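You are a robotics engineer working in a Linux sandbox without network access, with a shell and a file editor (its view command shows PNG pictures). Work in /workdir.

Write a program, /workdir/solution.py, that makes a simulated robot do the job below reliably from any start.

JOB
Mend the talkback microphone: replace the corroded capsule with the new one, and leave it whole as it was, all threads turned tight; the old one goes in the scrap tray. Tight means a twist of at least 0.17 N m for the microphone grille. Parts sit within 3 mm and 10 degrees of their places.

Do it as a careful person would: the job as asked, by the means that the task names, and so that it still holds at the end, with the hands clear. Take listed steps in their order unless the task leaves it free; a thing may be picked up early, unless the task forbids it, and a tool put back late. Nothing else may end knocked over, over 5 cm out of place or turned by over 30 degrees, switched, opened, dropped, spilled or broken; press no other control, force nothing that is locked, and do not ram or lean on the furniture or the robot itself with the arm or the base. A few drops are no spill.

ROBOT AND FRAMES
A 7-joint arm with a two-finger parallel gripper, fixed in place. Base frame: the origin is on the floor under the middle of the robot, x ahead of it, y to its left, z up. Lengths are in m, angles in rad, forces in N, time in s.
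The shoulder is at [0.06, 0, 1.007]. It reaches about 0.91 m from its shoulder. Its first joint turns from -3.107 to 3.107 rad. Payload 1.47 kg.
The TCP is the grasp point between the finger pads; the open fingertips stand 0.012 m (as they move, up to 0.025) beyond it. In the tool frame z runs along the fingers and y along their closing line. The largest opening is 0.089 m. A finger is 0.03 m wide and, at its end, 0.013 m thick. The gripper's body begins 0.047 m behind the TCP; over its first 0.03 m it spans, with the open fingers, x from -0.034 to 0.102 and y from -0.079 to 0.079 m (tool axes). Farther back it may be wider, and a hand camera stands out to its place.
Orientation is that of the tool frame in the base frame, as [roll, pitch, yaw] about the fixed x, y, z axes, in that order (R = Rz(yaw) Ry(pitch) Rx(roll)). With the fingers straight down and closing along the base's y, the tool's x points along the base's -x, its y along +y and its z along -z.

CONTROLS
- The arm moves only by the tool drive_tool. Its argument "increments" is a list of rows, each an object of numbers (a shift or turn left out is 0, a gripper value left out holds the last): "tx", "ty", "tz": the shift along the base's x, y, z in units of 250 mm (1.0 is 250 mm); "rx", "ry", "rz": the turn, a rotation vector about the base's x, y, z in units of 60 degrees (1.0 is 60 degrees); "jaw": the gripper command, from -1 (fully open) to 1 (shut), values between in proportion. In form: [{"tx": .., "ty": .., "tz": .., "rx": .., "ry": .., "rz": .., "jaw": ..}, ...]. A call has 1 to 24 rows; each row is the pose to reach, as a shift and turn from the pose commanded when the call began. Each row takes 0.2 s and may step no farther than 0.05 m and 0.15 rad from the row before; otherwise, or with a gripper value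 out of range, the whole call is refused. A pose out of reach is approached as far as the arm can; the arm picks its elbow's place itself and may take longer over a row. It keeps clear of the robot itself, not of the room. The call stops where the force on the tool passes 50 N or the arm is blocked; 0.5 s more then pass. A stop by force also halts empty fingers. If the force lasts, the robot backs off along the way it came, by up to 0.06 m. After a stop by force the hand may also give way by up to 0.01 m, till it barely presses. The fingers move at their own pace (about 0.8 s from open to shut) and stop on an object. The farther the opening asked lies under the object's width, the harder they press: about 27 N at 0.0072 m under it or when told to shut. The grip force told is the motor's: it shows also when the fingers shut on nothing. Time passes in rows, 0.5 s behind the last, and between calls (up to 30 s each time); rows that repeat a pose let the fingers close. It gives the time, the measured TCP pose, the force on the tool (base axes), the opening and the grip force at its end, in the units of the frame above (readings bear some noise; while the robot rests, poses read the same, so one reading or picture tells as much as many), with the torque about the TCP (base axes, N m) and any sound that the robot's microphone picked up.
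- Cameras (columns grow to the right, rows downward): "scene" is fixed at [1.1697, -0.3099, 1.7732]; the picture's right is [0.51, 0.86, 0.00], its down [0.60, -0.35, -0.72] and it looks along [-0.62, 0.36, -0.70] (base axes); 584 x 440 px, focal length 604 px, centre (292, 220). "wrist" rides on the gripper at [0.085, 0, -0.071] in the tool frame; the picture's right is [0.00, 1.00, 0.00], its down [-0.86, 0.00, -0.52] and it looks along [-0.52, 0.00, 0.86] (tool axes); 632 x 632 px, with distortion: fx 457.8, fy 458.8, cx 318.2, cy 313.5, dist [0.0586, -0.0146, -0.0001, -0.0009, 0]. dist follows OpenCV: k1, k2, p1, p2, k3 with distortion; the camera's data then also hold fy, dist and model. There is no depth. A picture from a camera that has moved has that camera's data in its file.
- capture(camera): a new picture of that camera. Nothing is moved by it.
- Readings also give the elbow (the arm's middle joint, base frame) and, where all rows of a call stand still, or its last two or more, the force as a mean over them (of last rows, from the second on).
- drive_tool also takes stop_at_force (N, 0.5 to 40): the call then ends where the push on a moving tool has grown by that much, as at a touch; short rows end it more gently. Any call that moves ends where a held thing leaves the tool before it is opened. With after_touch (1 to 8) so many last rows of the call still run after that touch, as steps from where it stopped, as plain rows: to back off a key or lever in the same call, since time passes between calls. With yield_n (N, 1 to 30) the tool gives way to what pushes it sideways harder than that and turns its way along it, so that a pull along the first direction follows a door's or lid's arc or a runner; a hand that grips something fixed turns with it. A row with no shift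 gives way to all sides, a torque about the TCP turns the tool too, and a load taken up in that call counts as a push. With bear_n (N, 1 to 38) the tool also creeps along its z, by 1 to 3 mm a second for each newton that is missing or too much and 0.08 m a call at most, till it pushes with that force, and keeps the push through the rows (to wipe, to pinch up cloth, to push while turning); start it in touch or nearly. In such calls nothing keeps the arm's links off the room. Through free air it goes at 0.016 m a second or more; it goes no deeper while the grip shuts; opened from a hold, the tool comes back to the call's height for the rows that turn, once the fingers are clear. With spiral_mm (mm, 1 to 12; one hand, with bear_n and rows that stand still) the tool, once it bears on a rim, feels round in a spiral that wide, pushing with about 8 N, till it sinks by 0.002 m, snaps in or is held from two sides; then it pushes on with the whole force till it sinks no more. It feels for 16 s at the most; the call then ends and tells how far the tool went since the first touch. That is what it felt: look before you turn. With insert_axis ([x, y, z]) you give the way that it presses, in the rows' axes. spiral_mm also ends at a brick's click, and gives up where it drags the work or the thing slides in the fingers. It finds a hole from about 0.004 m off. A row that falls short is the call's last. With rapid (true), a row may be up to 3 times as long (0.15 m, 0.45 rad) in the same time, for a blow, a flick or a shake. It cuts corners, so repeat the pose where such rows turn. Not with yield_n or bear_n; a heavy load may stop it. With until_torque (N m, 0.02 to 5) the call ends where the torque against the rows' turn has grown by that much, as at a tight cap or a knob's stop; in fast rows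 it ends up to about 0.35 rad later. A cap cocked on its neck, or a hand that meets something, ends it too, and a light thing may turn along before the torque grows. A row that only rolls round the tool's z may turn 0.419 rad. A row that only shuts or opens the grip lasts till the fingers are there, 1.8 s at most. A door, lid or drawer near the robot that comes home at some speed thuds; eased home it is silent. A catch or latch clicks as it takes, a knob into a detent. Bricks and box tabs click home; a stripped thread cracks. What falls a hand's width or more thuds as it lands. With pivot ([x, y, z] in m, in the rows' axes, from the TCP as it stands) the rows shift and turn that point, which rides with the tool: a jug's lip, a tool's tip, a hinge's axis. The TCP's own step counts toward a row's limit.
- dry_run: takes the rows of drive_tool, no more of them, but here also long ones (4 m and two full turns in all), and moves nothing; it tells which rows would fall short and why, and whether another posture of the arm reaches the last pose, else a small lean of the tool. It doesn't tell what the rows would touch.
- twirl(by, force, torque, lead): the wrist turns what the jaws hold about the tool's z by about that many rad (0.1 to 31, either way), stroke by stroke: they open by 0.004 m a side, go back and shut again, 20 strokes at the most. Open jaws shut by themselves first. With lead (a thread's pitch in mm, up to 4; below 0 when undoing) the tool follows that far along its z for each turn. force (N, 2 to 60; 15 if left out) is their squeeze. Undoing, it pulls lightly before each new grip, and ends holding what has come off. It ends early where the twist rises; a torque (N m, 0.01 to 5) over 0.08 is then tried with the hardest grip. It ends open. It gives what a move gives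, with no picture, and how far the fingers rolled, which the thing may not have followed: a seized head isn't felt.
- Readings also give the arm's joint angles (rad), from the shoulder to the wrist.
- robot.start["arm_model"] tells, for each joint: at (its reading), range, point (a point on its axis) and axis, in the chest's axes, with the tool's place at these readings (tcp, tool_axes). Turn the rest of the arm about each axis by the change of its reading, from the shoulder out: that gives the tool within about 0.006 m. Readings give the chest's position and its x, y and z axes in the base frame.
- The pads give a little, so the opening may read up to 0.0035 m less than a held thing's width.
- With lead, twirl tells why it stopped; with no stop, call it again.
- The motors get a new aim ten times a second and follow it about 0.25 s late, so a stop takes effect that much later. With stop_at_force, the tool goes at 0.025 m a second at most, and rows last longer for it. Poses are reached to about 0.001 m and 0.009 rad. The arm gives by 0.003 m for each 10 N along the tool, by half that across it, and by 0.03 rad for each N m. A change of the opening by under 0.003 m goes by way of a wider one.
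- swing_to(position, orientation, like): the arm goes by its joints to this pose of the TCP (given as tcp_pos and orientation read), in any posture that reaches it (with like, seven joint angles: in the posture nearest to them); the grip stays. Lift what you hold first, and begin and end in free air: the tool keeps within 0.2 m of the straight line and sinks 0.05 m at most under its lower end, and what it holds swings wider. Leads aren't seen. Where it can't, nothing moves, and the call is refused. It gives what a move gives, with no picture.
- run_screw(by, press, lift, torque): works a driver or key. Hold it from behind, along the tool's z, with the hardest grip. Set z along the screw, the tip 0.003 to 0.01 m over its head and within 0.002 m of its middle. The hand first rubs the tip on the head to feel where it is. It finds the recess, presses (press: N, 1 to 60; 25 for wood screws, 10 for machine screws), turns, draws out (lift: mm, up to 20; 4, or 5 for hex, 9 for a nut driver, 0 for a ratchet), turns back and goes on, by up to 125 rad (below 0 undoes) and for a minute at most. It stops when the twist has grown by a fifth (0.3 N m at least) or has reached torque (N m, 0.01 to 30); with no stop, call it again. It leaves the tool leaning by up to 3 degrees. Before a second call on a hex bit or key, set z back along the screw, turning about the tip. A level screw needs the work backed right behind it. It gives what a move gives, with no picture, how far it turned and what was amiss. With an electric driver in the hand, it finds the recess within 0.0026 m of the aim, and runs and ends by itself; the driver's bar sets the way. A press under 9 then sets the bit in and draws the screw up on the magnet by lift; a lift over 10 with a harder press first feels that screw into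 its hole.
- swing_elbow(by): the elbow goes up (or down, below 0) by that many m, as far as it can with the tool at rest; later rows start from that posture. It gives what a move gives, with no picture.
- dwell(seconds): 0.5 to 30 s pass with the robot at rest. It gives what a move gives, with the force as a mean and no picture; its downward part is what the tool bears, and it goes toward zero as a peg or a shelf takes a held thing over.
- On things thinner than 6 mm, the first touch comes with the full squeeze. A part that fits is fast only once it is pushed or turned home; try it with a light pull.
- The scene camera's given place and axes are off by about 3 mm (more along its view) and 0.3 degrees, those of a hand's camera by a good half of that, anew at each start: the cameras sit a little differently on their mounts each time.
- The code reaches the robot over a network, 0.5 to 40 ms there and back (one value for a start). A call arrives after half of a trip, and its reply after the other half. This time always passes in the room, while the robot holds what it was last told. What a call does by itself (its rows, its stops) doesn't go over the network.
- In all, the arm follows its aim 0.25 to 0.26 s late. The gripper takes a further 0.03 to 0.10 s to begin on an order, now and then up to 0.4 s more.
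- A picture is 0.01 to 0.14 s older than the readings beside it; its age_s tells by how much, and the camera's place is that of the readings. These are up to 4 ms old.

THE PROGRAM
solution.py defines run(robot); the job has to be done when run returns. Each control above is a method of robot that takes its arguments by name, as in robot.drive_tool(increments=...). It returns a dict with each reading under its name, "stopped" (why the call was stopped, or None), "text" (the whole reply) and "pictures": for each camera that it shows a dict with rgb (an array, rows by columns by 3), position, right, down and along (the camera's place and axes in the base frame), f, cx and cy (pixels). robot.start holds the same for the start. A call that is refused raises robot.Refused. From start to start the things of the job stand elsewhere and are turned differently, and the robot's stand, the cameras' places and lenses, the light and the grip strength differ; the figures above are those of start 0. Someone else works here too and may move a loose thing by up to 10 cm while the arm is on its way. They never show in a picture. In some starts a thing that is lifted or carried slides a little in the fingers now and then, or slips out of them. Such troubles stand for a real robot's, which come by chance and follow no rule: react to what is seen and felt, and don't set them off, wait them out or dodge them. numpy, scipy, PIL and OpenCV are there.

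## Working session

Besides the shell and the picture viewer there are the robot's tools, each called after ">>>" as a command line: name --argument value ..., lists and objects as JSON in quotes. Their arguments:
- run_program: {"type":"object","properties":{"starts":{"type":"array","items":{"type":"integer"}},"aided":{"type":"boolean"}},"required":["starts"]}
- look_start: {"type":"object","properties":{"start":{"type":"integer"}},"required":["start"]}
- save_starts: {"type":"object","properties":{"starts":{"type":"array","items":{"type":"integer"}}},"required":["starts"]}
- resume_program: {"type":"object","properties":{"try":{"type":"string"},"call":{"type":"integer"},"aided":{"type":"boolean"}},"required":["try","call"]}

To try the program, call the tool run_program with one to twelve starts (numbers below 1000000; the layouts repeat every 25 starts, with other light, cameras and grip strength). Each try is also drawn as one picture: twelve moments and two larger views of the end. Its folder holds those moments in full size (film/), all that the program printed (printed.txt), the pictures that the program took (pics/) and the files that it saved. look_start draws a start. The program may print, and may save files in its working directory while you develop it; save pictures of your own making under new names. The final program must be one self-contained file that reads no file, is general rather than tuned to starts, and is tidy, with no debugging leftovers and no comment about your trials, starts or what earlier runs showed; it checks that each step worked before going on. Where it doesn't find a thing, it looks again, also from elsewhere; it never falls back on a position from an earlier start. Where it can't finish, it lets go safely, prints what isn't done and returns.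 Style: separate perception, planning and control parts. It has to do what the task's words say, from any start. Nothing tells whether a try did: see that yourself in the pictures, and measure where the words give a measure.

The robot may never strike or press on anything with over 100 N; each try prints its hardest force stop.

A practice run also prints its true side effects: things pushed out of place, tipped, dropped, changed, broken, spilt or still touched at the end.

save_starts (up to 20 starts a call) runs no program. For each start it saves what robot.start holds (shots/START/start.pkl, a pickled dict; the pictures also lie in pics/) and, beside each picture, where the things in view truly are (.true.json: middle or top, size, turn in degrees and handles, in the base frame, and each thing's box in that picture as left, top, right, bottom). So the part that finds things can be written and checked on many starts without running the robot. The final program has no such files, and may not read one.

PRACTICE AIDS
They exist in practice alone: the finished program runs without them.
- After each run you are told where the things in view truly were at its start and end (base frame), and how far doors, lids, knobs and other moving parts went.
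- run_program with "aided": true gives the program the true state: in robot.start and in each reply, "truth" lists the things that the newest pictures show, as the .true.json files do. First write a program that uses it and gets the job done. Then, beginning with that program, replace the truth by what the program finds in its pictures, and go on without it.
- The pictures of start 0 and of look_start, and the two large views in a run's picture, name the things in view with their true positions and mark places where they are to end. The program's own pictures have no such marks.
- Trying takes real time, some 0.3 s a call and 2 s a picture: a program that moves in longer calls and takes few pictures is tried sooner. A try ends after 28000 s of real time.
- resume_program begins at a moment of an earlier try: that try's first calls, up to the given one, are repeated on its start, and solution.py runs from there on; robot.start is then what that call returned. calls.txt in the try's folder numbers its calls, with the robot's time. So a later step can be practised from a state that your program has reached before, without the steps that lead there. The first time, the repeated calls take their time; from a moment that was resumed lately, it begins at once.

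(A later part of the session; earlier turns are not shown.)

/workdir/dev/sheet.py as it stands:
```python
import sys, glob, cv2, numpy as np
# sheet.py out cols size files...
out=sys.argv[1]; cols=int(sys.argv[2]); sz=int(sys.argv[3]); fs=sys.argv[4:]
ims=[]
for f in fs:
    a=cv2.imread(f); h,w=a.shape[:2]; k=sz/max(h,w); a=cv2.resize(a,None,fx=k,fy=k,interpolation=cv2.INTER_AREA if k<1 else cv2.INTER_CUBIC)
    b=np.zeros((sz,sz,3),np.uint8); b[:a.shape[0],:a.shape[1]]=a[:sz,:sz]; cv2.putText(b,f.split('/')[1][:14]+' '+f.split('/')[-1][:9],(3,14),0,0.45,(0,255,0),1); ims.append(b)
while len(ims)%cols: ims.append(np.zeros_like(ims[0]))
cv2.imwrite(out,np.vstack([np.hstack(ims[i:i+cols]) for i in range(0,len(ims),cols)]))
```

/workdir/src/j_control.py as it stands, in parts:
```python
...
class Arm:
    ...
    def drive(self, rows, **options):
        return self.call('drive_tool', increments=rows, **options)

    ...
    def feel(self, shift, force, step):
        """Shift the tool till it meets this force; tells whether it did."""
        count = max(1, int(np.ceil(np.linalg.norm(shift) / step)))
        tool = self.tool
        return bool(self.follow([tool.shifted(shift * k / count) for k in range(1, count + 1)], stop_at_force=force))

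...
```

```bash
cd /workdir; cut -c1-175 runs/015_start2/trace.txt | sed 's/drive_tool/dt/; s/stop_at_force/saf/; s/the force on the tool changed/force/' | head -215
```

```text
== survey
   1 dt 1  [ -58.6  451.6 1149.2] roll 4.46 lean -0.00 F [-0.6, 0.2, -0.1] Tz -0.01 w 0.0888  
   pic 2
   5 dt 13  [ 272.3  474.4 1148.4] roll 5.78 lean -0.00 F [0.0, -0.9, 0.0] Tz 0.0 w 0.0888  
   7 dt 10 {'saf': 8} [ 267.8  476.1 1100.4] roll 5.78 lean -0.00 F [-0.3, -0.1, -0.3] Tz 0.04 w 0.0888  
   pic 3
 > calibrate
   14 dt 17  [ 298.9  529.3 1099.9] roll 4.06 lean 0.00 F [0.0, -0.2, -0.4] Tz -0.01 w 0.0888  
   19 dt 22 {'saf': 8} [314.6 562.  998.2] roll 4.06 lean 0.00 F [0.4, 0.2, -0.7] Tz -0.01 w 0.0888  
   22 dt 10 {'saf': 8} [320.9 575.9 950.8] roll 4.06 lean 0.00 F [0.5, -0.2, 0.0] Tz 0.0 w 0.0888  
   pic 4
 > sight_microphone
 < sight_microphone [318.9 569.5] err [ 1.9 -3.5] cal [0. 0. 0. 0. 0. 0.]
   29 dt 22  [318.6 570.8 950.4] roll 1.61 lean 0.00 F [-0.5, -0.2, 0.7] Tz 0.01 w 0.0888  
   30 dt 6  [318.5 569.4 949.9] roll 0.92 lean -0.00 F [0.5, -0.8, 0.8] Tz 0.01 w 0.0888  
   31 dt 1 {'saf': 8} [318.6 569.3 950.1] roll 0.92 lean -0.00 F [0.6, 0.2, 0.0] Tz 0.0 w 0.0888  
   pic 5
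 > sight_microphone
 < sight_microphone [316.  577.3] err [-1.   4.3] cal [0. 0. 0. 0. 0. 0.]
 < calibrate [317.4 573.4] err [0.4 0.4] cal [ 0.6 -2.5 -5.6  1.2  0.3  0. ]
== take_off grille
   34 dt 2  [317.7 572.2 950. ] roll 0.95 lean 0.00 F [-0.6, -0.2, -0.3] Tz -0.01 w 0.0888  
   34 dt 1 {'saf': 8} [317.9 573.6 948.9] roll 0.95 lean 0.00 F [0.5, -0.4, -0.2] Tz -0.05 w 0.0888  
   pic 6
 > sight_microphone
 < sight_microphone [317.3 573.3] err [0.3 0.3] cal [ 0.6 -2.5 -5.6  1.2  0.3  0. ]
   37 dt 1  [317.7 573.7 949.4] roll 0.95 lean 0.00 F [-0.3, 0.0, 0.5] Tz -0.05 w 0.0649  
   38 dt 5  [317.3 573.9 949.3] roll 0.55 lean -0.00 F [-0.4, -0.1, -0.5] Tz 0.02 w 0.0649  
   39 dt 2 {'saf': 8} [317.1 574.  941. ] roll 0.55 lean -0.00 F [0.0, -0.5, 0.2] Tz 0.0 w 0.0649  
   42 dt 10 {'saf': 6} [317.  572.9 895. ] roll 0.55 lean -0.00 F [-0.5, -0.2, 0.0] Tz 0.0 w 0.0649  
   43 dt 1  [317.2 572.6 894.8] roll 0.55 lean -0.00 F [-0.2, -1.0, 0.2] Tz -0.01 w 0.0489  
   44 dt 3 {'bear_n': 6} [317.3 572.6 894.8] roll 0.55 lean -0.00 F [-2.1, -2.1, 6.0] Tz -0.06 w 0.0489  
   48 dt 13 {'bear_n': 6} [316.6 572.6 895.2] roll 5.73 lean 0.00 F [-2.6, -6.3, 7.4] Tz -0.04 w 0.0484  
   49 dt 1  [316.6 572.6 895.3] roll 5.73 lean 0.00 F [-0.3, 0.0, 0.4] Tz 0.0 w 0.0657  
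   52 dt 13  [317.3 573.  891.3] roll 0.55 lean 0.00 F [-0.1, 0.5, 0.1] Tz 0.05 w 0.0657  
   53 dt 1  [316.7 573.  895.8] roll 0.55 lean -0.00 F [-0.1, -0.1, -0.6] Tz -0.04 w 0.0657  
   54 dt 1  [316.7 571.8 896.3] roll 0.55 lean 0.00 F [-0.3, -0.3, 0.3] Tz 0.0 w 0.0653  
   55 dt 1  [318.3 573.2 896.1] roll 0.55 lean 0.00 F [0.0, 1.1, -0.9] Tz -0.01 w 0.0658  
   55 dt 1  [316.5 573.4 896.1] roll 0.55 lean 0.00 F [-1.7, 0.4, -0.4] Tz -0.03 w 0.0658  
   56 dt 1  [317.8 574.1 896.2] roll 0.55 lean -0.00 F [-0.4, -0.8, 0.4] Tz -0.01 w 0.0658  
   57 dt 1  [317.9 573.3 896.2] roll 0.55 lean -0.01 F [0.5, -0.7, 0.5] Tz -0.06 w 0.0658  
   57 dt 1  [317.7 573.4 895.9] roll 0.55 lean -0.01 F [0.4, 0.9, -0.2] Tz 0.02 w 0.0658  
   59 dt 1  [317.3 573.2 896.1] roll 0.55 lean -0.01 F [-0.4, 0.1, 0.7] Tz 0.0 w 0.0492  
   60 dt 3 {'bear_n': 6} [317.3 573.2 896. ] roll 0.55 lean -0.00 F [-1.8, -4.1, 7.5] Tz 0.0 w 0.0492  
   64 dt 13 {'bear_n': 6} [317.2 573.1 896.5] roll 5.73 lean 0.00 F [-0.3, -2.2, 4.9] Tz -0.01 w 0.0489  
   65 dt 1  [317.2 573.1 896.4] roll 5.73 lean 0.00 F [-0.7, -0.3, -0.1] Tz -0.01 w 0.0649  
   68 dt 13  [317.5 573.  891.8] roll 0.55 lean -0.00 F [0.0, -0.3, 0.1] Tz 0.0 w 0.0649  
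   69 dt 1  [317.6 573.2 896.6] roll 0.56 lean -0.00 F [-0.4, 0.0, 0.5] Tz 0.02 w 0.0649  
   71 dt 1  [317.1 573.3 896.9] roll 0.55 lean -0.00 F [-0.5, -0.1, 0.0] Tz -0.03 w 0.0493  
   72 dt 3 {'bear_n': 6} [317.2 573.3 896.9] roll 0.56 lean -0.00 F [-2.1, -2.9, 7.8] Tz -0.02 w 0.0493  
   75 dt 13 {'bear_n': 6} [317.4 573.2 897.7] roll 5.73 lean 0.00 F [-0.6, -2.3, 4.8] Tz -0.03 w 0.0493  
   77 dt 1  [317.4 573.2 897.8] roll 5.73 lean 0.00 F [0.1, -0.4, 0.2] Tz 0.01 w 0.0653  
   80 dt 13  [316.5 573.7 892.9] roll 0.55 lean 0.00 F [-0.3, 0.0, 0.8] Tz -0.03 w 0.0653  
   81 dt 1  [318.3 573.3 895.6] roll 0.56 lean -0.00 F [-0.7, 0.5, 0.6] Tz 0.01 w 0.0653  
   81 dt 1  [317.1 573.4 897. ] roll 0.55 lean 0.00 F [0.0, 0.4, -0.6] Tz -0.01 w 0.0653  
   83 dt 1  [317.4 573.4 897.3] roll 0.55 lean 0.01 F [-1.1, -0.1, 2.1] Tz 0.0 w 0.0497  
   84 dt 3 {'bear_n': 6} [317.4 573.4 897.3] roll 0.55 lean 0.01 F [-0.9, -1.9, 6.2] Tz 0.02 w 0.0497  
   88 dt 13 {'bear_n': 6} [317.1 573.6 897.6] roll 5.73 lean 0.01 F [0.1, -1.0, 7.3] Tz -0.01 w 0.0497  
   88 dt 1  [317.  573.1 897.6] roll 5.74 lean 0.01 F [0.3, 0.8, 4.0] Tz -0.04 w 0.0497  
   90 dt 6 {'saf': 12} [315.7 572.  907.4] roll 5.74 lean 0.00 F [-0.3, 0.8, 0.2] Tz -0.03 w 0.0497  
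   wrench [-0.2  0.3 -0.5] 0.010
   94 dt 8 {'saf': 9} [317.5 572.3 948. ] roll 5.74 lean 0.01 F [-0.3, -0.4, -0.8] Tz -0.02 w 0.0497  
   97 dt 9  [201.5 494.5 948.6] roll 5.68 lean -0.00 F [-0.4, 0.8, -1.3] Tz 0.01 w 0.0497  
   102 dt 22 {'saf': 8} [211.6 532.8 848.6] roll 5.69 lean 0.01 F [0.3, 0.6, -0.5] Tz -0.01 w 0.0497  
   103 dt 5 {'saf': 8} [212.4 541.4 825.7] roll 5.69 lean 0.01 F [-0.3, -0.4, -0.1] Tz 0.02 w 0.0494  
   104 dt 2  [214.1 541.  814.7] roll 5.68 lean 0.01 F [0.2, -0.3, -0.1] Tz 0.01 w 0.0494  
   105 dt 1  [214.7 542.3 815.7] roll 5.68 lean 0.01 F [0.2, 0.4, -0.2] Tz -0.01 w 0.0494  
   108 dt 13 {'saf': 3} [217.1 542.8 800.6] roll 5.69 lean 0.01 F [-0.1, -0.4, 0.5] Tz 0.01 w 0.0494  stopped in row 10: force by as 
   109 dt 1  [217.1 542.8 800.6] roll 5.69 lean 0.01 F [-0.5, 0.2, 0.0] Tz -0.03 w 0.0691  
   111 dt 10 {'saf': 9} [216.7 542.2 850.3] roll 5.69 lean 0.01 F [0.2, 0.7, 0.4] Tz -0.01 w 0.0691  
 > confirm grille
   pic 7
 < confirm at [217. 543. 760.] tilt 0.7 err [-0.   0.2  0.5] tilt* 0 dyaw 18
== scrap corroded capsule
   121 dt 1  [216.8 542.2 850.2] roll 5.68 lean 0.01 F [-0.2, -0.8, -0.8] Tz 0.0 w 0.0492  
   124 dt 13  [316.3 573.5 943.4] roll 4.79 lean -0.00 F [-1.2, 0.2, 0.3] Tz -0.01 w 0.0492  
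   125 dt 1 {'saf': 8} [318.5 572.3 944.2] roll 4.79 lean 0.00 F [1.2, 1.6, 0.3] Tz 0.0 w 0.0492  
 > confirm corroded capsule
   pic 8
 > sight_microphone
 < sight_microphone [317.5 573.7] err [0.5 0.7] cal [ 0.6 -2.5 -5.6  1.2  0.3  0. ]
 < confirm at [317. 574. 857.] tilt 0.0 err [ 0.5  0.7 -0.5] tilt* 0 dyaw 132
   130 dt 10 {'saf': 6} [318.  574.6 899.8] roll 4.78 lean 0.00 F [1.0, 0.3, 0.3] Tz 0.01 w 0.0492  
   131 dt 1  [316.8 573.7 897.9] roll 4.78 lean 0.00 F [-0.7, -0.7, -0.2] Tz 0.01 w 0.0492  
   132 dt 1  [317.7 574.2 899.1] roll 4.78 lean 0.00 F [0.4, 0.2, -0.5] Tz 0.02 w 0.0492  
   133 dt 1  [318.4 573.2 899.1] roll 4.79 lean -0.00 F [-0.7, -1.7, 0.5] Tz 0.0 w 0.0268 pop 
   134 dt 6 {'saf': 12} [317.3 575.1 911.5] roll 4.78 lean -0.00 F [0.1, 0.4, 0.1] Tz -0.01 w 0.0268  
   wrench [-0.2 -0.2 -0.1] -0.020
   139 dt 8 {'saf': 9} [316.9 574.3 951.7] roll 4.78 lean -0.00 F [0.1, -0.1, 0.0] Tz 0.01 w 0.0268  
   141 dt 9  [381.7 447.7 951.7] roll 4.81 lean 0.00 F [0.2, 0.3, -0.4] Tz -0.01 w 0.0268  
   142 dt 1 {'saf': 8} [383.8 445.7 949.6] roll 4.82 lean -0.00 F [0.5, -0.5, -0.1] Tz -0.02 w 0.0268  
   pic 9
   145 dt 6  [384.  443.4 949.3] roll 4.29 lean 0.00 F [0.8, -0.8, -0.3] Tz 0.02 w 0.0268  
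   150 dt 22 {'saf': 8} [382.3 444.6 840.8] roll 4.29 lean -0.01 F [0.8, -0.2, -0.1] Tz 0.0 w 0.0268  
   150 dt 2 {'saf': 8} [382.7 443.5 830.8] roll 4.29 lean -0.01 F [0.2, -0.6, -0.3] Tz 0.02 w 0.0268  
   151 dt 1  [382.5 445.4 821. ] roll 4.30 lean -0.01 F [0.2, -0.7, -0.1] Tz 0.02 w 0.0268  
   152 dt 1  [382.7 444.7 820.9] roll 4.29 lean 0.00 F [-0.5, 0.1, -0.1] Tz 0.01 w 0.0268  
   154 dt 13 {'saf': 3} [382.6 444.8 806. ] roll 4.29 lean 0.00 F [0.8, 0.4, 0.6] Tz -0.02 w 0.0268  stopped in row 10: force by as m
   156 dt 1  [382.6 444.8 806. ] roll 4.29 lean 0.00 F [-0.5, -0.1, 0.7] Tz 0.01 w 0.0454  
   158 dt 10 {'saf': 9} [381.7 443.7 856.4] roll 4.29 lean -0.00 F [-0.6, -0.1, 0.2] Tz 0.0 w 0.0454  
 > confirm corroded capsule
   pic 10
 < confirm at [383. 446. 764.] tilt 0.1 err [ 1.  -0.1  0.6] tilt* 0 dyaw 130
== plug_in new capsule
 > measure_socket
   163 dt 10  [319.4 573.9 950.5] roll 4.30 lean -0.00 F [0.4, 0.3, 0.5] Tz -0.04 w 0.0454  
   164 dt 1 {'saf': 8} [316.8 573.6 948.4] roll 4.29 lean -0.00 F [0.8, 0.7, 0.2] Tz 0.0 w 0.0454  
   pic 11
 > sight_microphone
 < sight_microphone [317.3 573.7] err [0.3 0.7] cal [ 0.6 -2.5 -5.6  1.2  0.3  0. ]
 > sight_socket
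 < sight_socket [317.3 573.7] err [0.3 0.7] sock [ 0.3 -0.2] -132.6 cal [ 0.6 -2.5 -5.6  1.2  0.3  0. ]
   170 dt 22  [316.2 573.8 949.8] roll 1.87 lean 0.00 F [-0.1, -0.5, 0.6] Tz -0.02 w 0.0454  
   171 dt 1  [316.5 573.8 949.7] roll 1.74 lean 0.00 F [0.1, -0.7, -0.6] Tz -0.01 w 0.0454  
   172 dt 1 {'saf': 8} [316.4 573.8 949.7] roll 1.75 lean 0.00 F [-0.2, 0.0, -0.5] Tz -0.02 w 0.0454  
   pic 12
 > sight_microphone
 < sight_microphone [317.1 573.2] err [0.1 0.2] sock [ 0.3 -0.2] -132.6 cal [ 0.6 -2.5 -5.6  1.2  0.3  0. ]
 > sight_socket
 < sight_socket [317.1 573.2] err [0.1 0.2] sock [-0.3 -0.2] -132.4 cal [ 0.6 -2.5 -5.6  1.2  0.3  0. ]
 < measure_socket [317.1 573.2] err [0.1 0.2] sock [-0.   0.1] -132.4 cal [-0.3 -2.8 -5.6  0.2  3.2  0.6]
 > measure_new
   175 dt 6  [186.4 640.4 950.3] roll 1.76 lean -0.01 F [0.3, 0.3, 0.1] Tz 0.02 w 0.0454  
   180 dt 20 {'saf': 8} [186.3 638.7 852. ] roll 1.77 lean 0.00 F [0.1, 0.1, -0.3] Tz 0.01 w 0.0454  
   pic 13
   185 dt 12  [182.1 634.2 853.3] roll 2.98 lean 0.00 F [0.0, 0.4, 0.0] Tz 0.0 w 0.0454  
   185 dt 1 {'saf': 8} [181.2 634.8 853.6] roll 2.98 lean -0.00 F [-0.1, 0.3, 0.0] Tz -0.02 w 0.0454  
   pic 14
   190 dt 12  [182.4 633.4 854.5] roll 4.20 lean -0.00 F [-0.9, -0.2, 0.4] Tz -0.04 w 0.0454  
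   190 dt 1 {'saf': 8} [181.1 633.7 852. ] roll 4.20 lean -0.00 F [0.1, 1.6, 0.0] Tz 0.02 w 0.0454  
   pic 15
   195 dt 12  [180.5 634.8 853.3] roll 5.43 lean 0.00 F [-0.1, -0.1, -0.4] Tz 0.0 w 0.0454  
   196 dt 1 {'saf': 8} [180.9 634.6 853.4] roll 5.42 lean 0.00 F [-1.4, 0.0, 0.0] Tz -0.01 w 0.0454  
   pic 16
 < measure_new at [182. 634. 766.] tilt 0.0 err [-0.3  0.   0.9] tilt* 0 dyaw -0
   198 dt 1  [181.1 634.8 853.5] roll 5.43 lean -0.01 F [0.1, 0.0, -0.6] Tz -0.02 w 0.0489  
   199 dt 2  [182.1 633.7 854.1] roll 5.43 lean 0.00 F [0.3, -0.1, -0.2] Tz 0.0 w 0.0489  
   200 dt 1 {'saf': 8} [182.  633.4 852.8] roll 5.42 lean -0.00 F [-0.6, 0.4, -0.3] Tz -0.02 w 0.0489  
 > confirm new capsule
   pic 17
 < confirm at [182. 634. 767.] tilt 0.0 err [-0.4  0.4  1.1] tilt* 0 dyaw 0
   204 dt 9 {'saf': 6} [182.1 634.9 807.5] roll 5.42 lean -0.00 F [0.3, -0.3, 0.8] Tz 0.0 w 0.0489  
   204 dt 1  [181.8 634.9 808.8] roll 5.42 lean -0.00 F [-0.3, -0.1, 0.3] Tz -0.02 w 0.0489  
   205 dt 1  [181.9 635.1 808.4] roll 5.42 lean -0.00 F [-0.6, 1.4, 0.4] Tz 0.02 w 0.0267  
   207 dt 6 {'saf': 12} [180.7 634.  821.5] roll 5.42 lean -0.00 F [0.9, 0.6, -0.3] Tz 0.02 w 0.0267  
   wrench [-0.6 -0.4 -0.3] -0.005
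   211 dt 8 {'saf': 9} [182.8 635.4 861. ] roll 5.42 lean -0.00 F [0.4, 0.5, -0.3] Tz -0.03 w 0.0267  
   214 dt 13  [346.1 587.6 920.7] roll 5.61 lean 0.00 F [-0.8, 0.2, 0.0] Tz -0.01 w 0.0267  
   215 dt 1 {'saf': 8} [347.2 588.2 921.5] roll 5.61 lean -0.01 F [-0.5, -0.1, -0.8] Tz 0.02 w 0.0267  
   pic 18
 > sight_microphone
 < sight_microphone [317.3 573.4] err [0.3 0.4] sock [-0.   0.1] -132.4 cal [-0.3 -2.8 -5.6  0.2  3.2  0.6]
 > sight_socket
 < sight_socket [317.3 573.4] err [0.3 0.4] sock [ 0.1 -0.3] -132.6 cal [-0.3 -2.8 -5.6  0.2  3.2  0.6]
 > measure_held
 < measure_held held [ 0.3  0.  41.5] [   0.4   -0.6 -100. ] at [347. 587. 880.] tilt 0.3 err [ 0.4 -0.2  0.5] tilt* 0 dyaw -0
   219 dt 3  [317.7 572.3 923.2] roll 5.58 lean -0.00 F [-0.2, 0.6, 0.2] Tz -0.01 w 0.0267  
   220 dt 2 {'saf': 8} [317.4 574.5 915.7] roll 5.57 lean -0.00 F [-0.8, 0.4, -0.3] Tz 0.01 w 0.0267  
   pic 19
 > measure_held
 < measure_held held [ 0.4  0.2 41.5] [   0.3   -0.6 -100. ] at [317. 574. 874.] tilt 0.2 err [ 0.1 -0.1  0.6] tilt* 0 dyaw -0
   222 dt 1  [317.7 575.  908. ] roll 5.56 lean -0.00 F [-0.3, 0.5, -0.9] Tz 0.02 w 0.0267  
   222 dt 1  [318.3 573.3 909. ] roll 5.57 lean -0.00 F [-0.2, 0.4, -1.8] Tz 0.01 w 0.0267  
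   226 dt 16 {'saf': 14} [317.9 573.5 899.2] roll 5.57 lean -0.00 F [-2.4, -4.1, 11.1] Tz 0.0 w 0.0267 snap 
   228 dt 1  [317.8 573.5 899.1] roll 5.57 lean -0.00 F [-1.0, -0.9, -0.9] Tz 0.01 w 0.0449  
   230 dt 10 {'saf': 9} [317.5 572.8 942.5] roll 5.57 lean -0.00 F [-0.1, 0.5, -0.2] Tz 0.04 w 0.0449  
 > confirm new capsule
   pic 20
 > sight_microphone
 < sight_microphone [317.4 573.5] err [0.4 0.5] sock [ 0.1 -0.3] -132.6 cal [-0.3 -2.8 -5.6  0.2  3.2  0.6]
 < confirm at [317. 573. 858.] tilt 0.0 err [0.3 0.  0.3] tilt* 0 dyaw 0
== put_on grille
   234 dt 1  [317.6 572.5 942.1] roll 5.57 lean -0.00 F [0.1, -0.3, -0.4] Tz -0.01 w 0.0731  
   236 dt 5  [217.1 543.6 942.2] roll 5.51 lean 0.00 F [0.3, -0.6, -0.3] Tz 0.01 w 0.0731  
   240 dt 19 {'saf': 8} [218.  542.4 846.3] roll 5.53 lean -0.00 F [-1.0, 0.2, 0.5] Tz 0.05 w 0.0731  
 > confirm grille
   pic 21
 < confirm at [217. 542. 760.] tilt 0.8 err [ 0.2 -0.6  0.6] tilt* 0 dyaw 17
   245 dt 9 {'saf': 6} [216.9 542.1 801.1] roll 5.53 lean -0.00 F [-0.1, 0.3, -0.6] Tz -0.02 w 0.0731  
   246 dt 1  [216.6 543.2 802.6] roll 5.52 lean -0.00 F [-0.4, -0.5, -0.4] Tz 0.02 w 0.0731  
   247 dt 1  [218.1 542.7 802.8] roll 5.52 lean -0.00 F [0.8, 1.1, 0.5] Tz -0.02 w 0.0731  
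   247 dt 1  [218.  542.8 802.8] roll 5.52 lean -0.00 F [-0.1, 0.7, 0.7] Tz 0.01 w 0.0731  
   248 dt 1  [217.  542.3 802.5] roll 5.52 lean -0.00 F [0.4, 0.2, 0.2] Tz 0.01 w 0.0731  
   250 dt 1  [216.9 542.3 801.7] roll 5.52 lean 0.00 F [-0.5, 0.1, -0.4] Tz 0.03 w 0.0485  
   251 dt 6 {'saf': 12} [217.3 542.7 815.3] roll 5.52 lean 0.00 F [-0.2, 0.3, -0.6] Tz -0.01 w 0.0483  
   wrench [-0.1 -0.2  0.1] -0.005
   256 dt 8 {'saf': 9} [217.8 542.3 855.6] roll 5.52 lean 0.00 F [0.7, 0.4, -0.1] Tz 0.01 w 0.0483  
   259 dt 14  [345.8 586.4 955.5] roll 5.51 lean 0.02 F [-0.4, 0.7, -0.4] Tz -0.02 w 0.0483  
   260 dt 1 {'saf': 8} [348.1 584.1 957. ] roll 5.51 lean 0.01 F [-0.1, -0.9, 0.2] Tz 0.03 w 0.0483  
   pic 22
 > sight_microphone
 < sight_microphone [317.4 573.7] err [0.4 0.7] sock [ 0.1 -0.3] -132.6 cal [-0.3 -2.8 -5.6  0.2  3.2  0.6]
 > measure_held
 < measure_held held [ 0.1 -0.1 41.5] [  -1.9    0.1 -100. ] at [349. 584. 916.] tilt 0.2 err [0.2 0.2 0. ] tilt* 1 dyaw 18
   264 dt 3  [316.7 573.  956.9] roll 5.48 lean 0.02 F [0.3, -0.8, -1.1] Tz 0.0 w 0.0483  
   265 dt 2 {'saf': 8} [316.6 573.1 951.9] roll 5.48 lean 0.02 F [-0.3, 0.1, -0.5] Tz 0.02 w 0.0483  
   266 dt 1  [316.5 573.3 942.7] roll 5.48 lean 0.02 F [-0.1, -0.1, 0.0] Tz -0.01 w 0.0483  
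   270 dt 17 {'saf': 3} [318.  573.9 911.1] roll 5.48 lean 0.02 F [0.6, 0.6, -0.5] Tz -0.03 w 0.0483  
   270 dt 1  [316.9 573.3 909.7] roll 5.48 lean 0.02 F [0.6, -0.3, -0.4] Tz 0.03 w 0.0483  
   273 dt 17 {'saf': 3} [316.4 572.9 898.9] roll 5.48 lean 0.02 F [-0.7, -0.3, 0.1] Tz -0.01 w 0.0483  stopped in row 13: force by as
   274 dt 1  [316.4 572.9 898.9] roll 5.48 lean 0.02 F [-0.6, -0.3, -0.4] Tz 0.02 w 0.0651  
   277 dt 10 {'saf': 9} [317.1 572.7 948.2] roll 5.48 lean 0.02 F [0.2, -0.4, -0.9] Tz -0.01 w 0.0651  
 > confirm grille
   pic 23
 > sight_microphone
 < sight_microphone [317.7 573.3] err [0.7 0.3] sock [ 0.1 -0.3] -132.6 cal [-0.3 -2.8 -5.6  0.2  3.2  0.6]
 < confirm at [318. 573. 857.] tilt 0.0 err [0.7 0.3 0.6] tilt* 0 dyaw 23
== screw_tight grille
   280 dt 1  [317.3 572.5 947.9] roll 5.48 lean 0.02 F [0.7, 0.8, 0.1] Tz -0.03 w 0.0651  
   281 dt 4  [318.  573.7 948.9] roll 5.73 lean 0.00 F [-0.5, 0.4, 0.5] Tz 0.01 w 0.0651  
   282 dt 2 {'saf': 8} [317.1 573.1 941. ] roll 5.73 lean 0.00 F [0.1, 0.0, -0.8] Tz -0.01 w 0.0651  
   285 dt 10 {'saf': 6} [318.1 573.3 896.6] roll 5.73 lean 0.00 F [0.1, 0.1, 0.7] Tz 0.01 w 0.0651  
   286 dt 1  [317.9 573.5 896.8] roll 5.73 lean -0.01 F [1.2, 0.3, 0.5] Tz 0.02 w 0.0495  
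   287 dt 3 {'bear_n': 6} [317.9 573.6 896.8] roll 5.73 lean -0.01 F [-1.6, -3.8, 7.7] Tz -0.01 w 0.0495  
   293 dt 24 {'until_torque': 0.15, 'bear_n': 6} [316.7 572.8 896.1] roll 2.47 lean -0.01 F [-2.3, -5.4, 5.9] Tz 0.03 w 0.0495  
```

```bash
cd /workdir; cut -c1-175 runs/015_start2/trace.txt | sed 's/drive_tool/dt/; s/stop_at_force/saf/; s/the force on the tool changed/force/' | sed -n 216,330p | grep -v "dt 1  .*w 0.06"; python3 dev/sheet.py dev/s.png 4 480 runs/015_start2/pics/*0{12,13,14,15,24,25}*.png;  ls runs/015_start2/pics | head -8
```

```text
   296 dt 14 {'until_torque': 0.15, 'bear_n': 6} [317.2 573.7 895.6] roll 0.55 lean 0.00 F [-1.8, -1.5, 6.6] Tz 0.04 w 0.0495  
   300 dt 13  [318.7 572.7 891. ] roll 5.74 lean 0.00 F [0.5, 0.5, -0.2] Tz 0.02 w 0.0656  
   305 dt 1  [317.5 573.  896.4] roll 5.72 lean -0.00 F [0.3, -0.4, 0.0] Tz -0.02 w 0.0496  
   306 dt 3 {'bear_n': 6} [317.5 573.  896.4] roll 5.72 lean 0.00 F [-0.8, -4.1, 7.3] Tz 0.0 w 0.0496  
   311 dt 24 {'until_torque': 0.15, 'bear_n': 6} [317.3 572.9 895.8] roll 2.45 lean -0.01 F [-0.7, -2.8, 5.2] Tz 0.04 w 0.0491  
   315 dt 14 {'until_torque': 0.15, 'bear_n': 6} [317.4 573.1 895.5] roll 0.55 lean -0.00 F [-1.3, -2.9, 6.3] Tz 0.04 w 0.0491  
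   319 dt 13  [317.3 572.8 889.9] roll 5.74 lean -0.00 F [-0.2, -0.5, 0.7] Tz 0.0 w 0.0653  
   322 dt 1  [317.9 573.5 897.3] roll 5.73 lean -0.00 F [0.3, 0.4, 0.2] Tz -0.01 w 0.0489  
   323 dt 3 {'bear_n': 6} [318.  573.6 897.3] roll 5.73 lean 0.00 F [-2.6, -3.9, 8.1] Tz -0.02 w 0.0489  
   328 dt 24 {'until_torque': 0.15, 'bear_n': 6} [316.2 572.7 896.7] roll 2.46 lean 0.00 F [-2.4, -5.7, 5.5] Tz 0.0 w 0.0484  
   331 dt 14 {'until_torque': 0.15, 'bear_n': 6} [317.3 574.3 896.4] roll 0.55 lean 0.01 F [-1.8, -2.3, 6.0] Tz 0.0 w 0.0484  
   336 dt 13  [317.  572.3 892.1] roll 5.73 lean 0.00 F [-0.7, 0.4, 0.6] Tz 0.01 w 0.0654  
   338 dt 1  [318.  573.5 895.2] roll 5.73 lean -0.01 F [0.0, -0.3, 0.6] Tz -0.01 w 0.0485  
   339 dt 3 {'bear_n': 6} [318.  573.5 895.2] roll 5.73 lean -0.01 F [-1.1, -3.4, 8.0] Tz 0.0 w 0.0485  
   345 dt 24 {'until_torque': 0.15, 'bear_n': 6} [316.8 572.8 894.5] roll 2.56 lean -0.00 F [-0.4, -1.1, -0.6] Tz -0.2 w 0.0485  stopped in row 24: the torque grew by 
   346 dt 2 {'bear_n': 6} [316.7 572.8 894.5] roll 2.53 lean -0.00 F [-1.8, -3.5, 7.0] Tz 0.21 w 0.0485  
   wrench [-1.4 -3.8  7.2] 0.180
   351 dt 2 {'bear_n': 6} [316.7 572.9 894.5] roll 2.48 lean -0.01 F [0.2, -3.3, 5.8] Tz 0.26 w 0.0485  
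   wrench [-0.8 -3.2  5.2] 0.225
   356 dt 2 {'bear_n': 6} [316.6 573.  894.5] roll 2.43 lean -0.01 F [-0.6, -2.3, 5.3] Tz 0.26 w 0.0485  
   wrench [-1.3 -2.5  5.4] 0.268
   361 dt 1  [316.6 573.  894.5] roll 2.42 lean -0.01 F [-0.4, 0.4, 0.2] Tz 0.0 w 0.0712  
   364 dt 11 {'saf': 9} [316.7 572.6 946.3] roll 2.42 lean -0.01 F [0.6, 1.2, -0.1] Tz 0.0 w 0.0712  
 > confirm grille
   pic 24
 > sight_microphone
 < sight_microphone [317.5 573.6] err [0.5 0.6] sock [ 0.1 -0.3] -132.6 cal [-0.3 -2.8 -5.6  0.2  3.2  0.6]
 < confirm at [317. 574. 857.] tilt 0.0 err [0.5 0.6 3.6] tilt* 0 dyaw 18
 !  screw_tight the grille is tight but not flush
   367 dt 1 {'saf': 12} [316.6 572.5 949.2] roll 2.42 lean -0.01 F [-0.3, -0.6, -0.6] Tz 0.01 w 0.0712  
== take_off grille
   398 dt 1  [316.7 572.5 949.1] roll 2.42 lean -0.01 F [-0.3, 0.5, -0.8] Tz -0.02 w 0.0737  
   400 dt 4  [318.  573.2 950.4] roll 2.70 lean 0.01 F [-0.4, -0.2, -0.3] Tz 0.03 w 0.0734  
   401 dt 1 {'saf': 8} [317.2 574.1 950.5] roll 2.69 lean -0.00 F [-0.6, 0.5, -0.6] Tz 0.0 w 0.0734  
 > confirm grille
   pic 25
 > sight_microphone
 < sight_microphone [317.7 573.6] err [0.7 0.6] sock [ 0.1 -0.3] -132.6 cal [-0.3 -2.8 -5.6  0.2  3.2  0.6]
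 < confirm at [318. 574. 863.] tilt 0.0 err [0.7 0.6 9.6] tilt* 0 dyaw 18
   405 dt 9 {'saf': 6} [317.  574.3 904.7] roll 2.69 lean -0.00 F [-0.2, 0.1, 0.2] Tz -0.04 w 0.0734  
   405 dt 1  [318.1 573.2 904.8] roll 2.69 lean -0.00 F [0.1, 0.4, -0.6] Tz 0.0 w 0.0737  
   407 dt 1  [318.1 573.7 905.7] roll 2.69 lean -0.00 F [0.1, 0.4, -0.3] Tz -0.02 w 0.0502  
   409 dt 6 {'saf': 12} [317.8 573.3 906.2] roll 2.69 lean -0.00 F [-0.9, 0.6, -5.0] Tz 0.01 w 0.0502  stopped in row 6: force by as 
   410 dt 1  [317.8 573.3 906.2] roll 2.69 lean 0.00 F [-0.5, -0.7, -3.0] Tz 0.0 w 0.0502  
 !  take_off the part does not come free
   412 dt 1  [317.4 573.5 907. ] roll 2.69 lean -0.00 F [0.2, 1.0, -1.2] Tz -0.01 w 0.0839  
   414 dt 9 {'saf': 12} [318.5 573.1 949.9] roll 2.69 lean -0.00 F [-0.2, -0.3, 0.5] Tz -0.03 w 0.0839  
== take_off grille
   444 dt 1  [318.7 573.1 949.6] roll 2.69 lean -0.00 F [0.0, 0.8, -0.9] Tz 0.02 w 0.0727  
   445 dt 4  [317.4 574.3 951.3] roll 3.04 lean -0.00 F [0.5, -1.3, -0.3] Tz 0.02 w 0.0727  
   446 dt 1 {'saf': 8} [317.8 573.4 950.1] roll 3.04 lean 0.00 F [0.3, 0.0, 0.7] Tz 0.04 w 0.0727  
 > confirm grille
   pic 26
 > sight_microphone
 < sight_microphone [317.4 573.2] err [0.4 0.2] sock [ 0.1 -0.3] -132.6 cal [-0.3 -2.8 -5.6  0.2  3.2  0.6]
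 < confirm at [317. 573. 864.] tilt 0.0 err [ 0.4  0.2 10.1] tilt* 0 dyaw 18
   450 dt 9 {'saf': 6} [317.9 573.1 906.2] roll 3.04 lean 0.00 F [0.1, -0.8, -0.8] Tz 0.0 w 0.0727  
   452 dt 1  [317.1 572.9 906.3] roll 3.04 lean 0.00 F [-1.2, -0.6, -0.3] Tz -0.03 w 0.0488  
   453 dt 6 {'saf': 12} [316.1 572.1 906.7] roll 3.04 lean 0.00 F [-2.3, -3.4, -0.1] Tz -0.03 w 0.0484  stopped in row 6: force by as
   454 dt 1  [316.2 572.4 906.9] roll 3.04 lean 0.01 F [-2.9, -5.3, 0.0] Tz -0.02 w 0.0484  
 !  take_off the part does not come free
   457 dt 1  [316.  571.9 906.8] roll 3.04 lean 0.01 F [-0.2, -0.6, -0.1] Tz 0.0 w 0.0849  
   459 dt 9 {'saf': 12} [316.4 574.6 950.1] roll 3.04 lean -0.01 F [0.6, -0.5, 0.7] Tz -0.04 w 0.0849  
== take_off grille
   490 dt 1  [316.7 574.6 949.8] roll 3.04 lean -0.01 F [0.8, -0.3, -0.6] Tz -0.01 w 0.0727  
   494 dt 16  [318.4 571.3 951.4] roll 4.78 lean 0.01 F [-0.6, -0.1, 0.1] Tz -0.01 w 0.0727  
   494 dt 1 {'saf': 8} [315.2 572.5 951. ] roll 4.79 lean -0.00 F [0.1, 0.6, -0.4] Tz -0.03 w 0.0727  
 > confirm grille
   pic 27
 > sight_microphone
 < sight_microphone [316.1 572.8] err [0.1 0.8] sock [ 0.1 -0.3] -132.6 cal [-0.3 -2.8 -5.6  0.2  3.2  0.6]
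 < confirm at [316. 573. 865.] tilt 0.0 err [ 0.1  0.8 10.7] tilt* 0 dyaw 17
   500 dt 9 {'saf': 6} [315.6 573.7 906. ] roll 4.79 lean -0.00 F [0.7, 0.0, -0.6] Tz 0.01 w 0.0727  
   500 dt 1  [316.1 572.8 907. ] roll 4.78 lean -0.00 F [-0.1, 0.8, -0.4] Tz -0.01 w 0.0727  
   502 dt 1  [316.  572.4 907.1] roll 4.78 lean 0.00 F [-0.2, 0.5, 0.6] Tz -0.06 w 0.05  
   503 dt 6 {'saf': 12} [315.6 570.9 907.5] roll 4.78 lean 0.00 F [-2.6, -5.3, 0.4] Tz -0.01 w 0.0494  stopped in row 6: force by as 
   504 dt 1  [316.1 571.5 908.1] roll 4.78 lean 0.00 F [-3.6, -8.3, -0.7] Tz -0.01 w 0.0494  
 !  take_off the part does not come free
   507 dt 1  [315.8 570.9 907.8] roll 4.78 lean 0.00 F [-0.5, -0.6, 0.5] Tz -0.02 w 0.0836  
   509 dt 9 {'saf': 12} [316.6 573.3 949.1] roll 4.78 lean 0.00 F [0.0, -0.3, -0.5] Tz 0.02 w 0.0836  
== take_off grille
   534 dt 1  [316.9 573.4 949.1] roll 4.78 lean 0.00 F [-0.6, 0.1, 0.0] Tz 0.01 w 0.0729  
   535 dt 2  [316.7 572.  952.3] roll 4.79 lean -0.00 F [0.3, -0.4, -1.2] Tz 0.0 w 0.0729  
   536 dt 1 {'saf': 8} [315.9 571.6 953.2] roll 4.79 lean -0.00 F [0.2, 0.9, -0.9] Tz 0.0 w 0.0729  
 > confirm grille
   pic 28
 > sight_microphone
 < sight_microphone [315.7 571. ] err [-0.3  1. ] sock [ 0.1 -0.3] -132.6 cal [-0.3 -2.8 -5.6  0.2  3.2  0.6]
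 < confirm at [316. 571. 866.] tilt 0.0 err [-0.3  1.  11.7] tilt* 0 dyaw 16
   540 dt 10 {'saf': 6} [316.3 571.  905.8] roll 4.79 lean 0.00 F [0.5, -0.7, 1.1] Tz 0.02 w 0.0729  
   541 dt 1  [316.5 570.7 907.9] roll 4.79 lean -0.00 F [-0.1, 0.0, 0.0] Tz -0.03 w 0.0729  
   542 dt 1  [315.4 570.2 906.9] roll 4.79 lean 0.00 F [0.6, 0.4, 0.4] Tz 0.06 w 0.0729  
   542 dt 1  [314.6 571.1 907.2] roll 4.78 lean 0.00 F [1.0, -0.2, -0.1] Tz 0.01 w 0.0729  
   543 dt 1  [315.  572.4 908.3] roll 4.79 lean -0.00 F [1.2, 0.5, 0.2] Tz 0.0 w 0.0729  
   544 dt 1  [315.7 571.4 907.1] roll 4.79 lean -0.00 F [-0.2, -0.5, 0.8] Tz 0.0 w 0.0729  
   545 dt 1  [315.1 570.7 907.3] roll 4.78 lean 0.00 F [0.6, -2.6, 1.0] Tz 0.01 w 0.0501  
   547 dt 6 {'saf': 12} [315.3 570.9 907.7] roll 4.79 lean 0.00 F [-2.8, -5.6, -0.2] Tz -0.04 w 0.0501  stopped in row 5: force by as
   548 dt 1  [315.3 570.9 907.7] roll 4.78 lean 0.00 F [-1.7, -5.9, 1.1] Tz 0.12 w 0.0494  
 !  take_off the part does not come free
   550 dt 1  [315.3 571.2 907.7] roll 4.78 lean 0.01 F [-0.2, -0.1, 0.2] Tz -0.01 w 0.0832  
   552 dt 9 {'saf': 12} [315.6 571.1 948. ] roll 4.78 lean 0.00 F [0.0, 0.3, 1.2] Tz 0.01 w 0.0832  
== take_off grille
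000_scene.json
000_scene.png
000_wrist.json
000_wrist.png
002_scene.json
002_scene.png
008_wrist.json
008_wrist.png[ WARN:0@0.018] global loadsave.cpp:275 findDecoder imread_('runs/015_start2/pics/*012*.png'): can't open/read file: check file path/integrity
Traceback (most recent call last):
  File "/workdir/dev/sheet.py", line 6, in <module>
    a=cv2.imread(f); h,w=a.shape[:2]; k=sz/max(h,w); a=cv2.resize(a,None,fx=k,fy=k,interpolation=cv2.INTER_AREA if k<1 else cv2.INTER_CUBIC)
                         ^^^^^^^
AttributeError: 'NoneType' object has no attribute 'shape'
```

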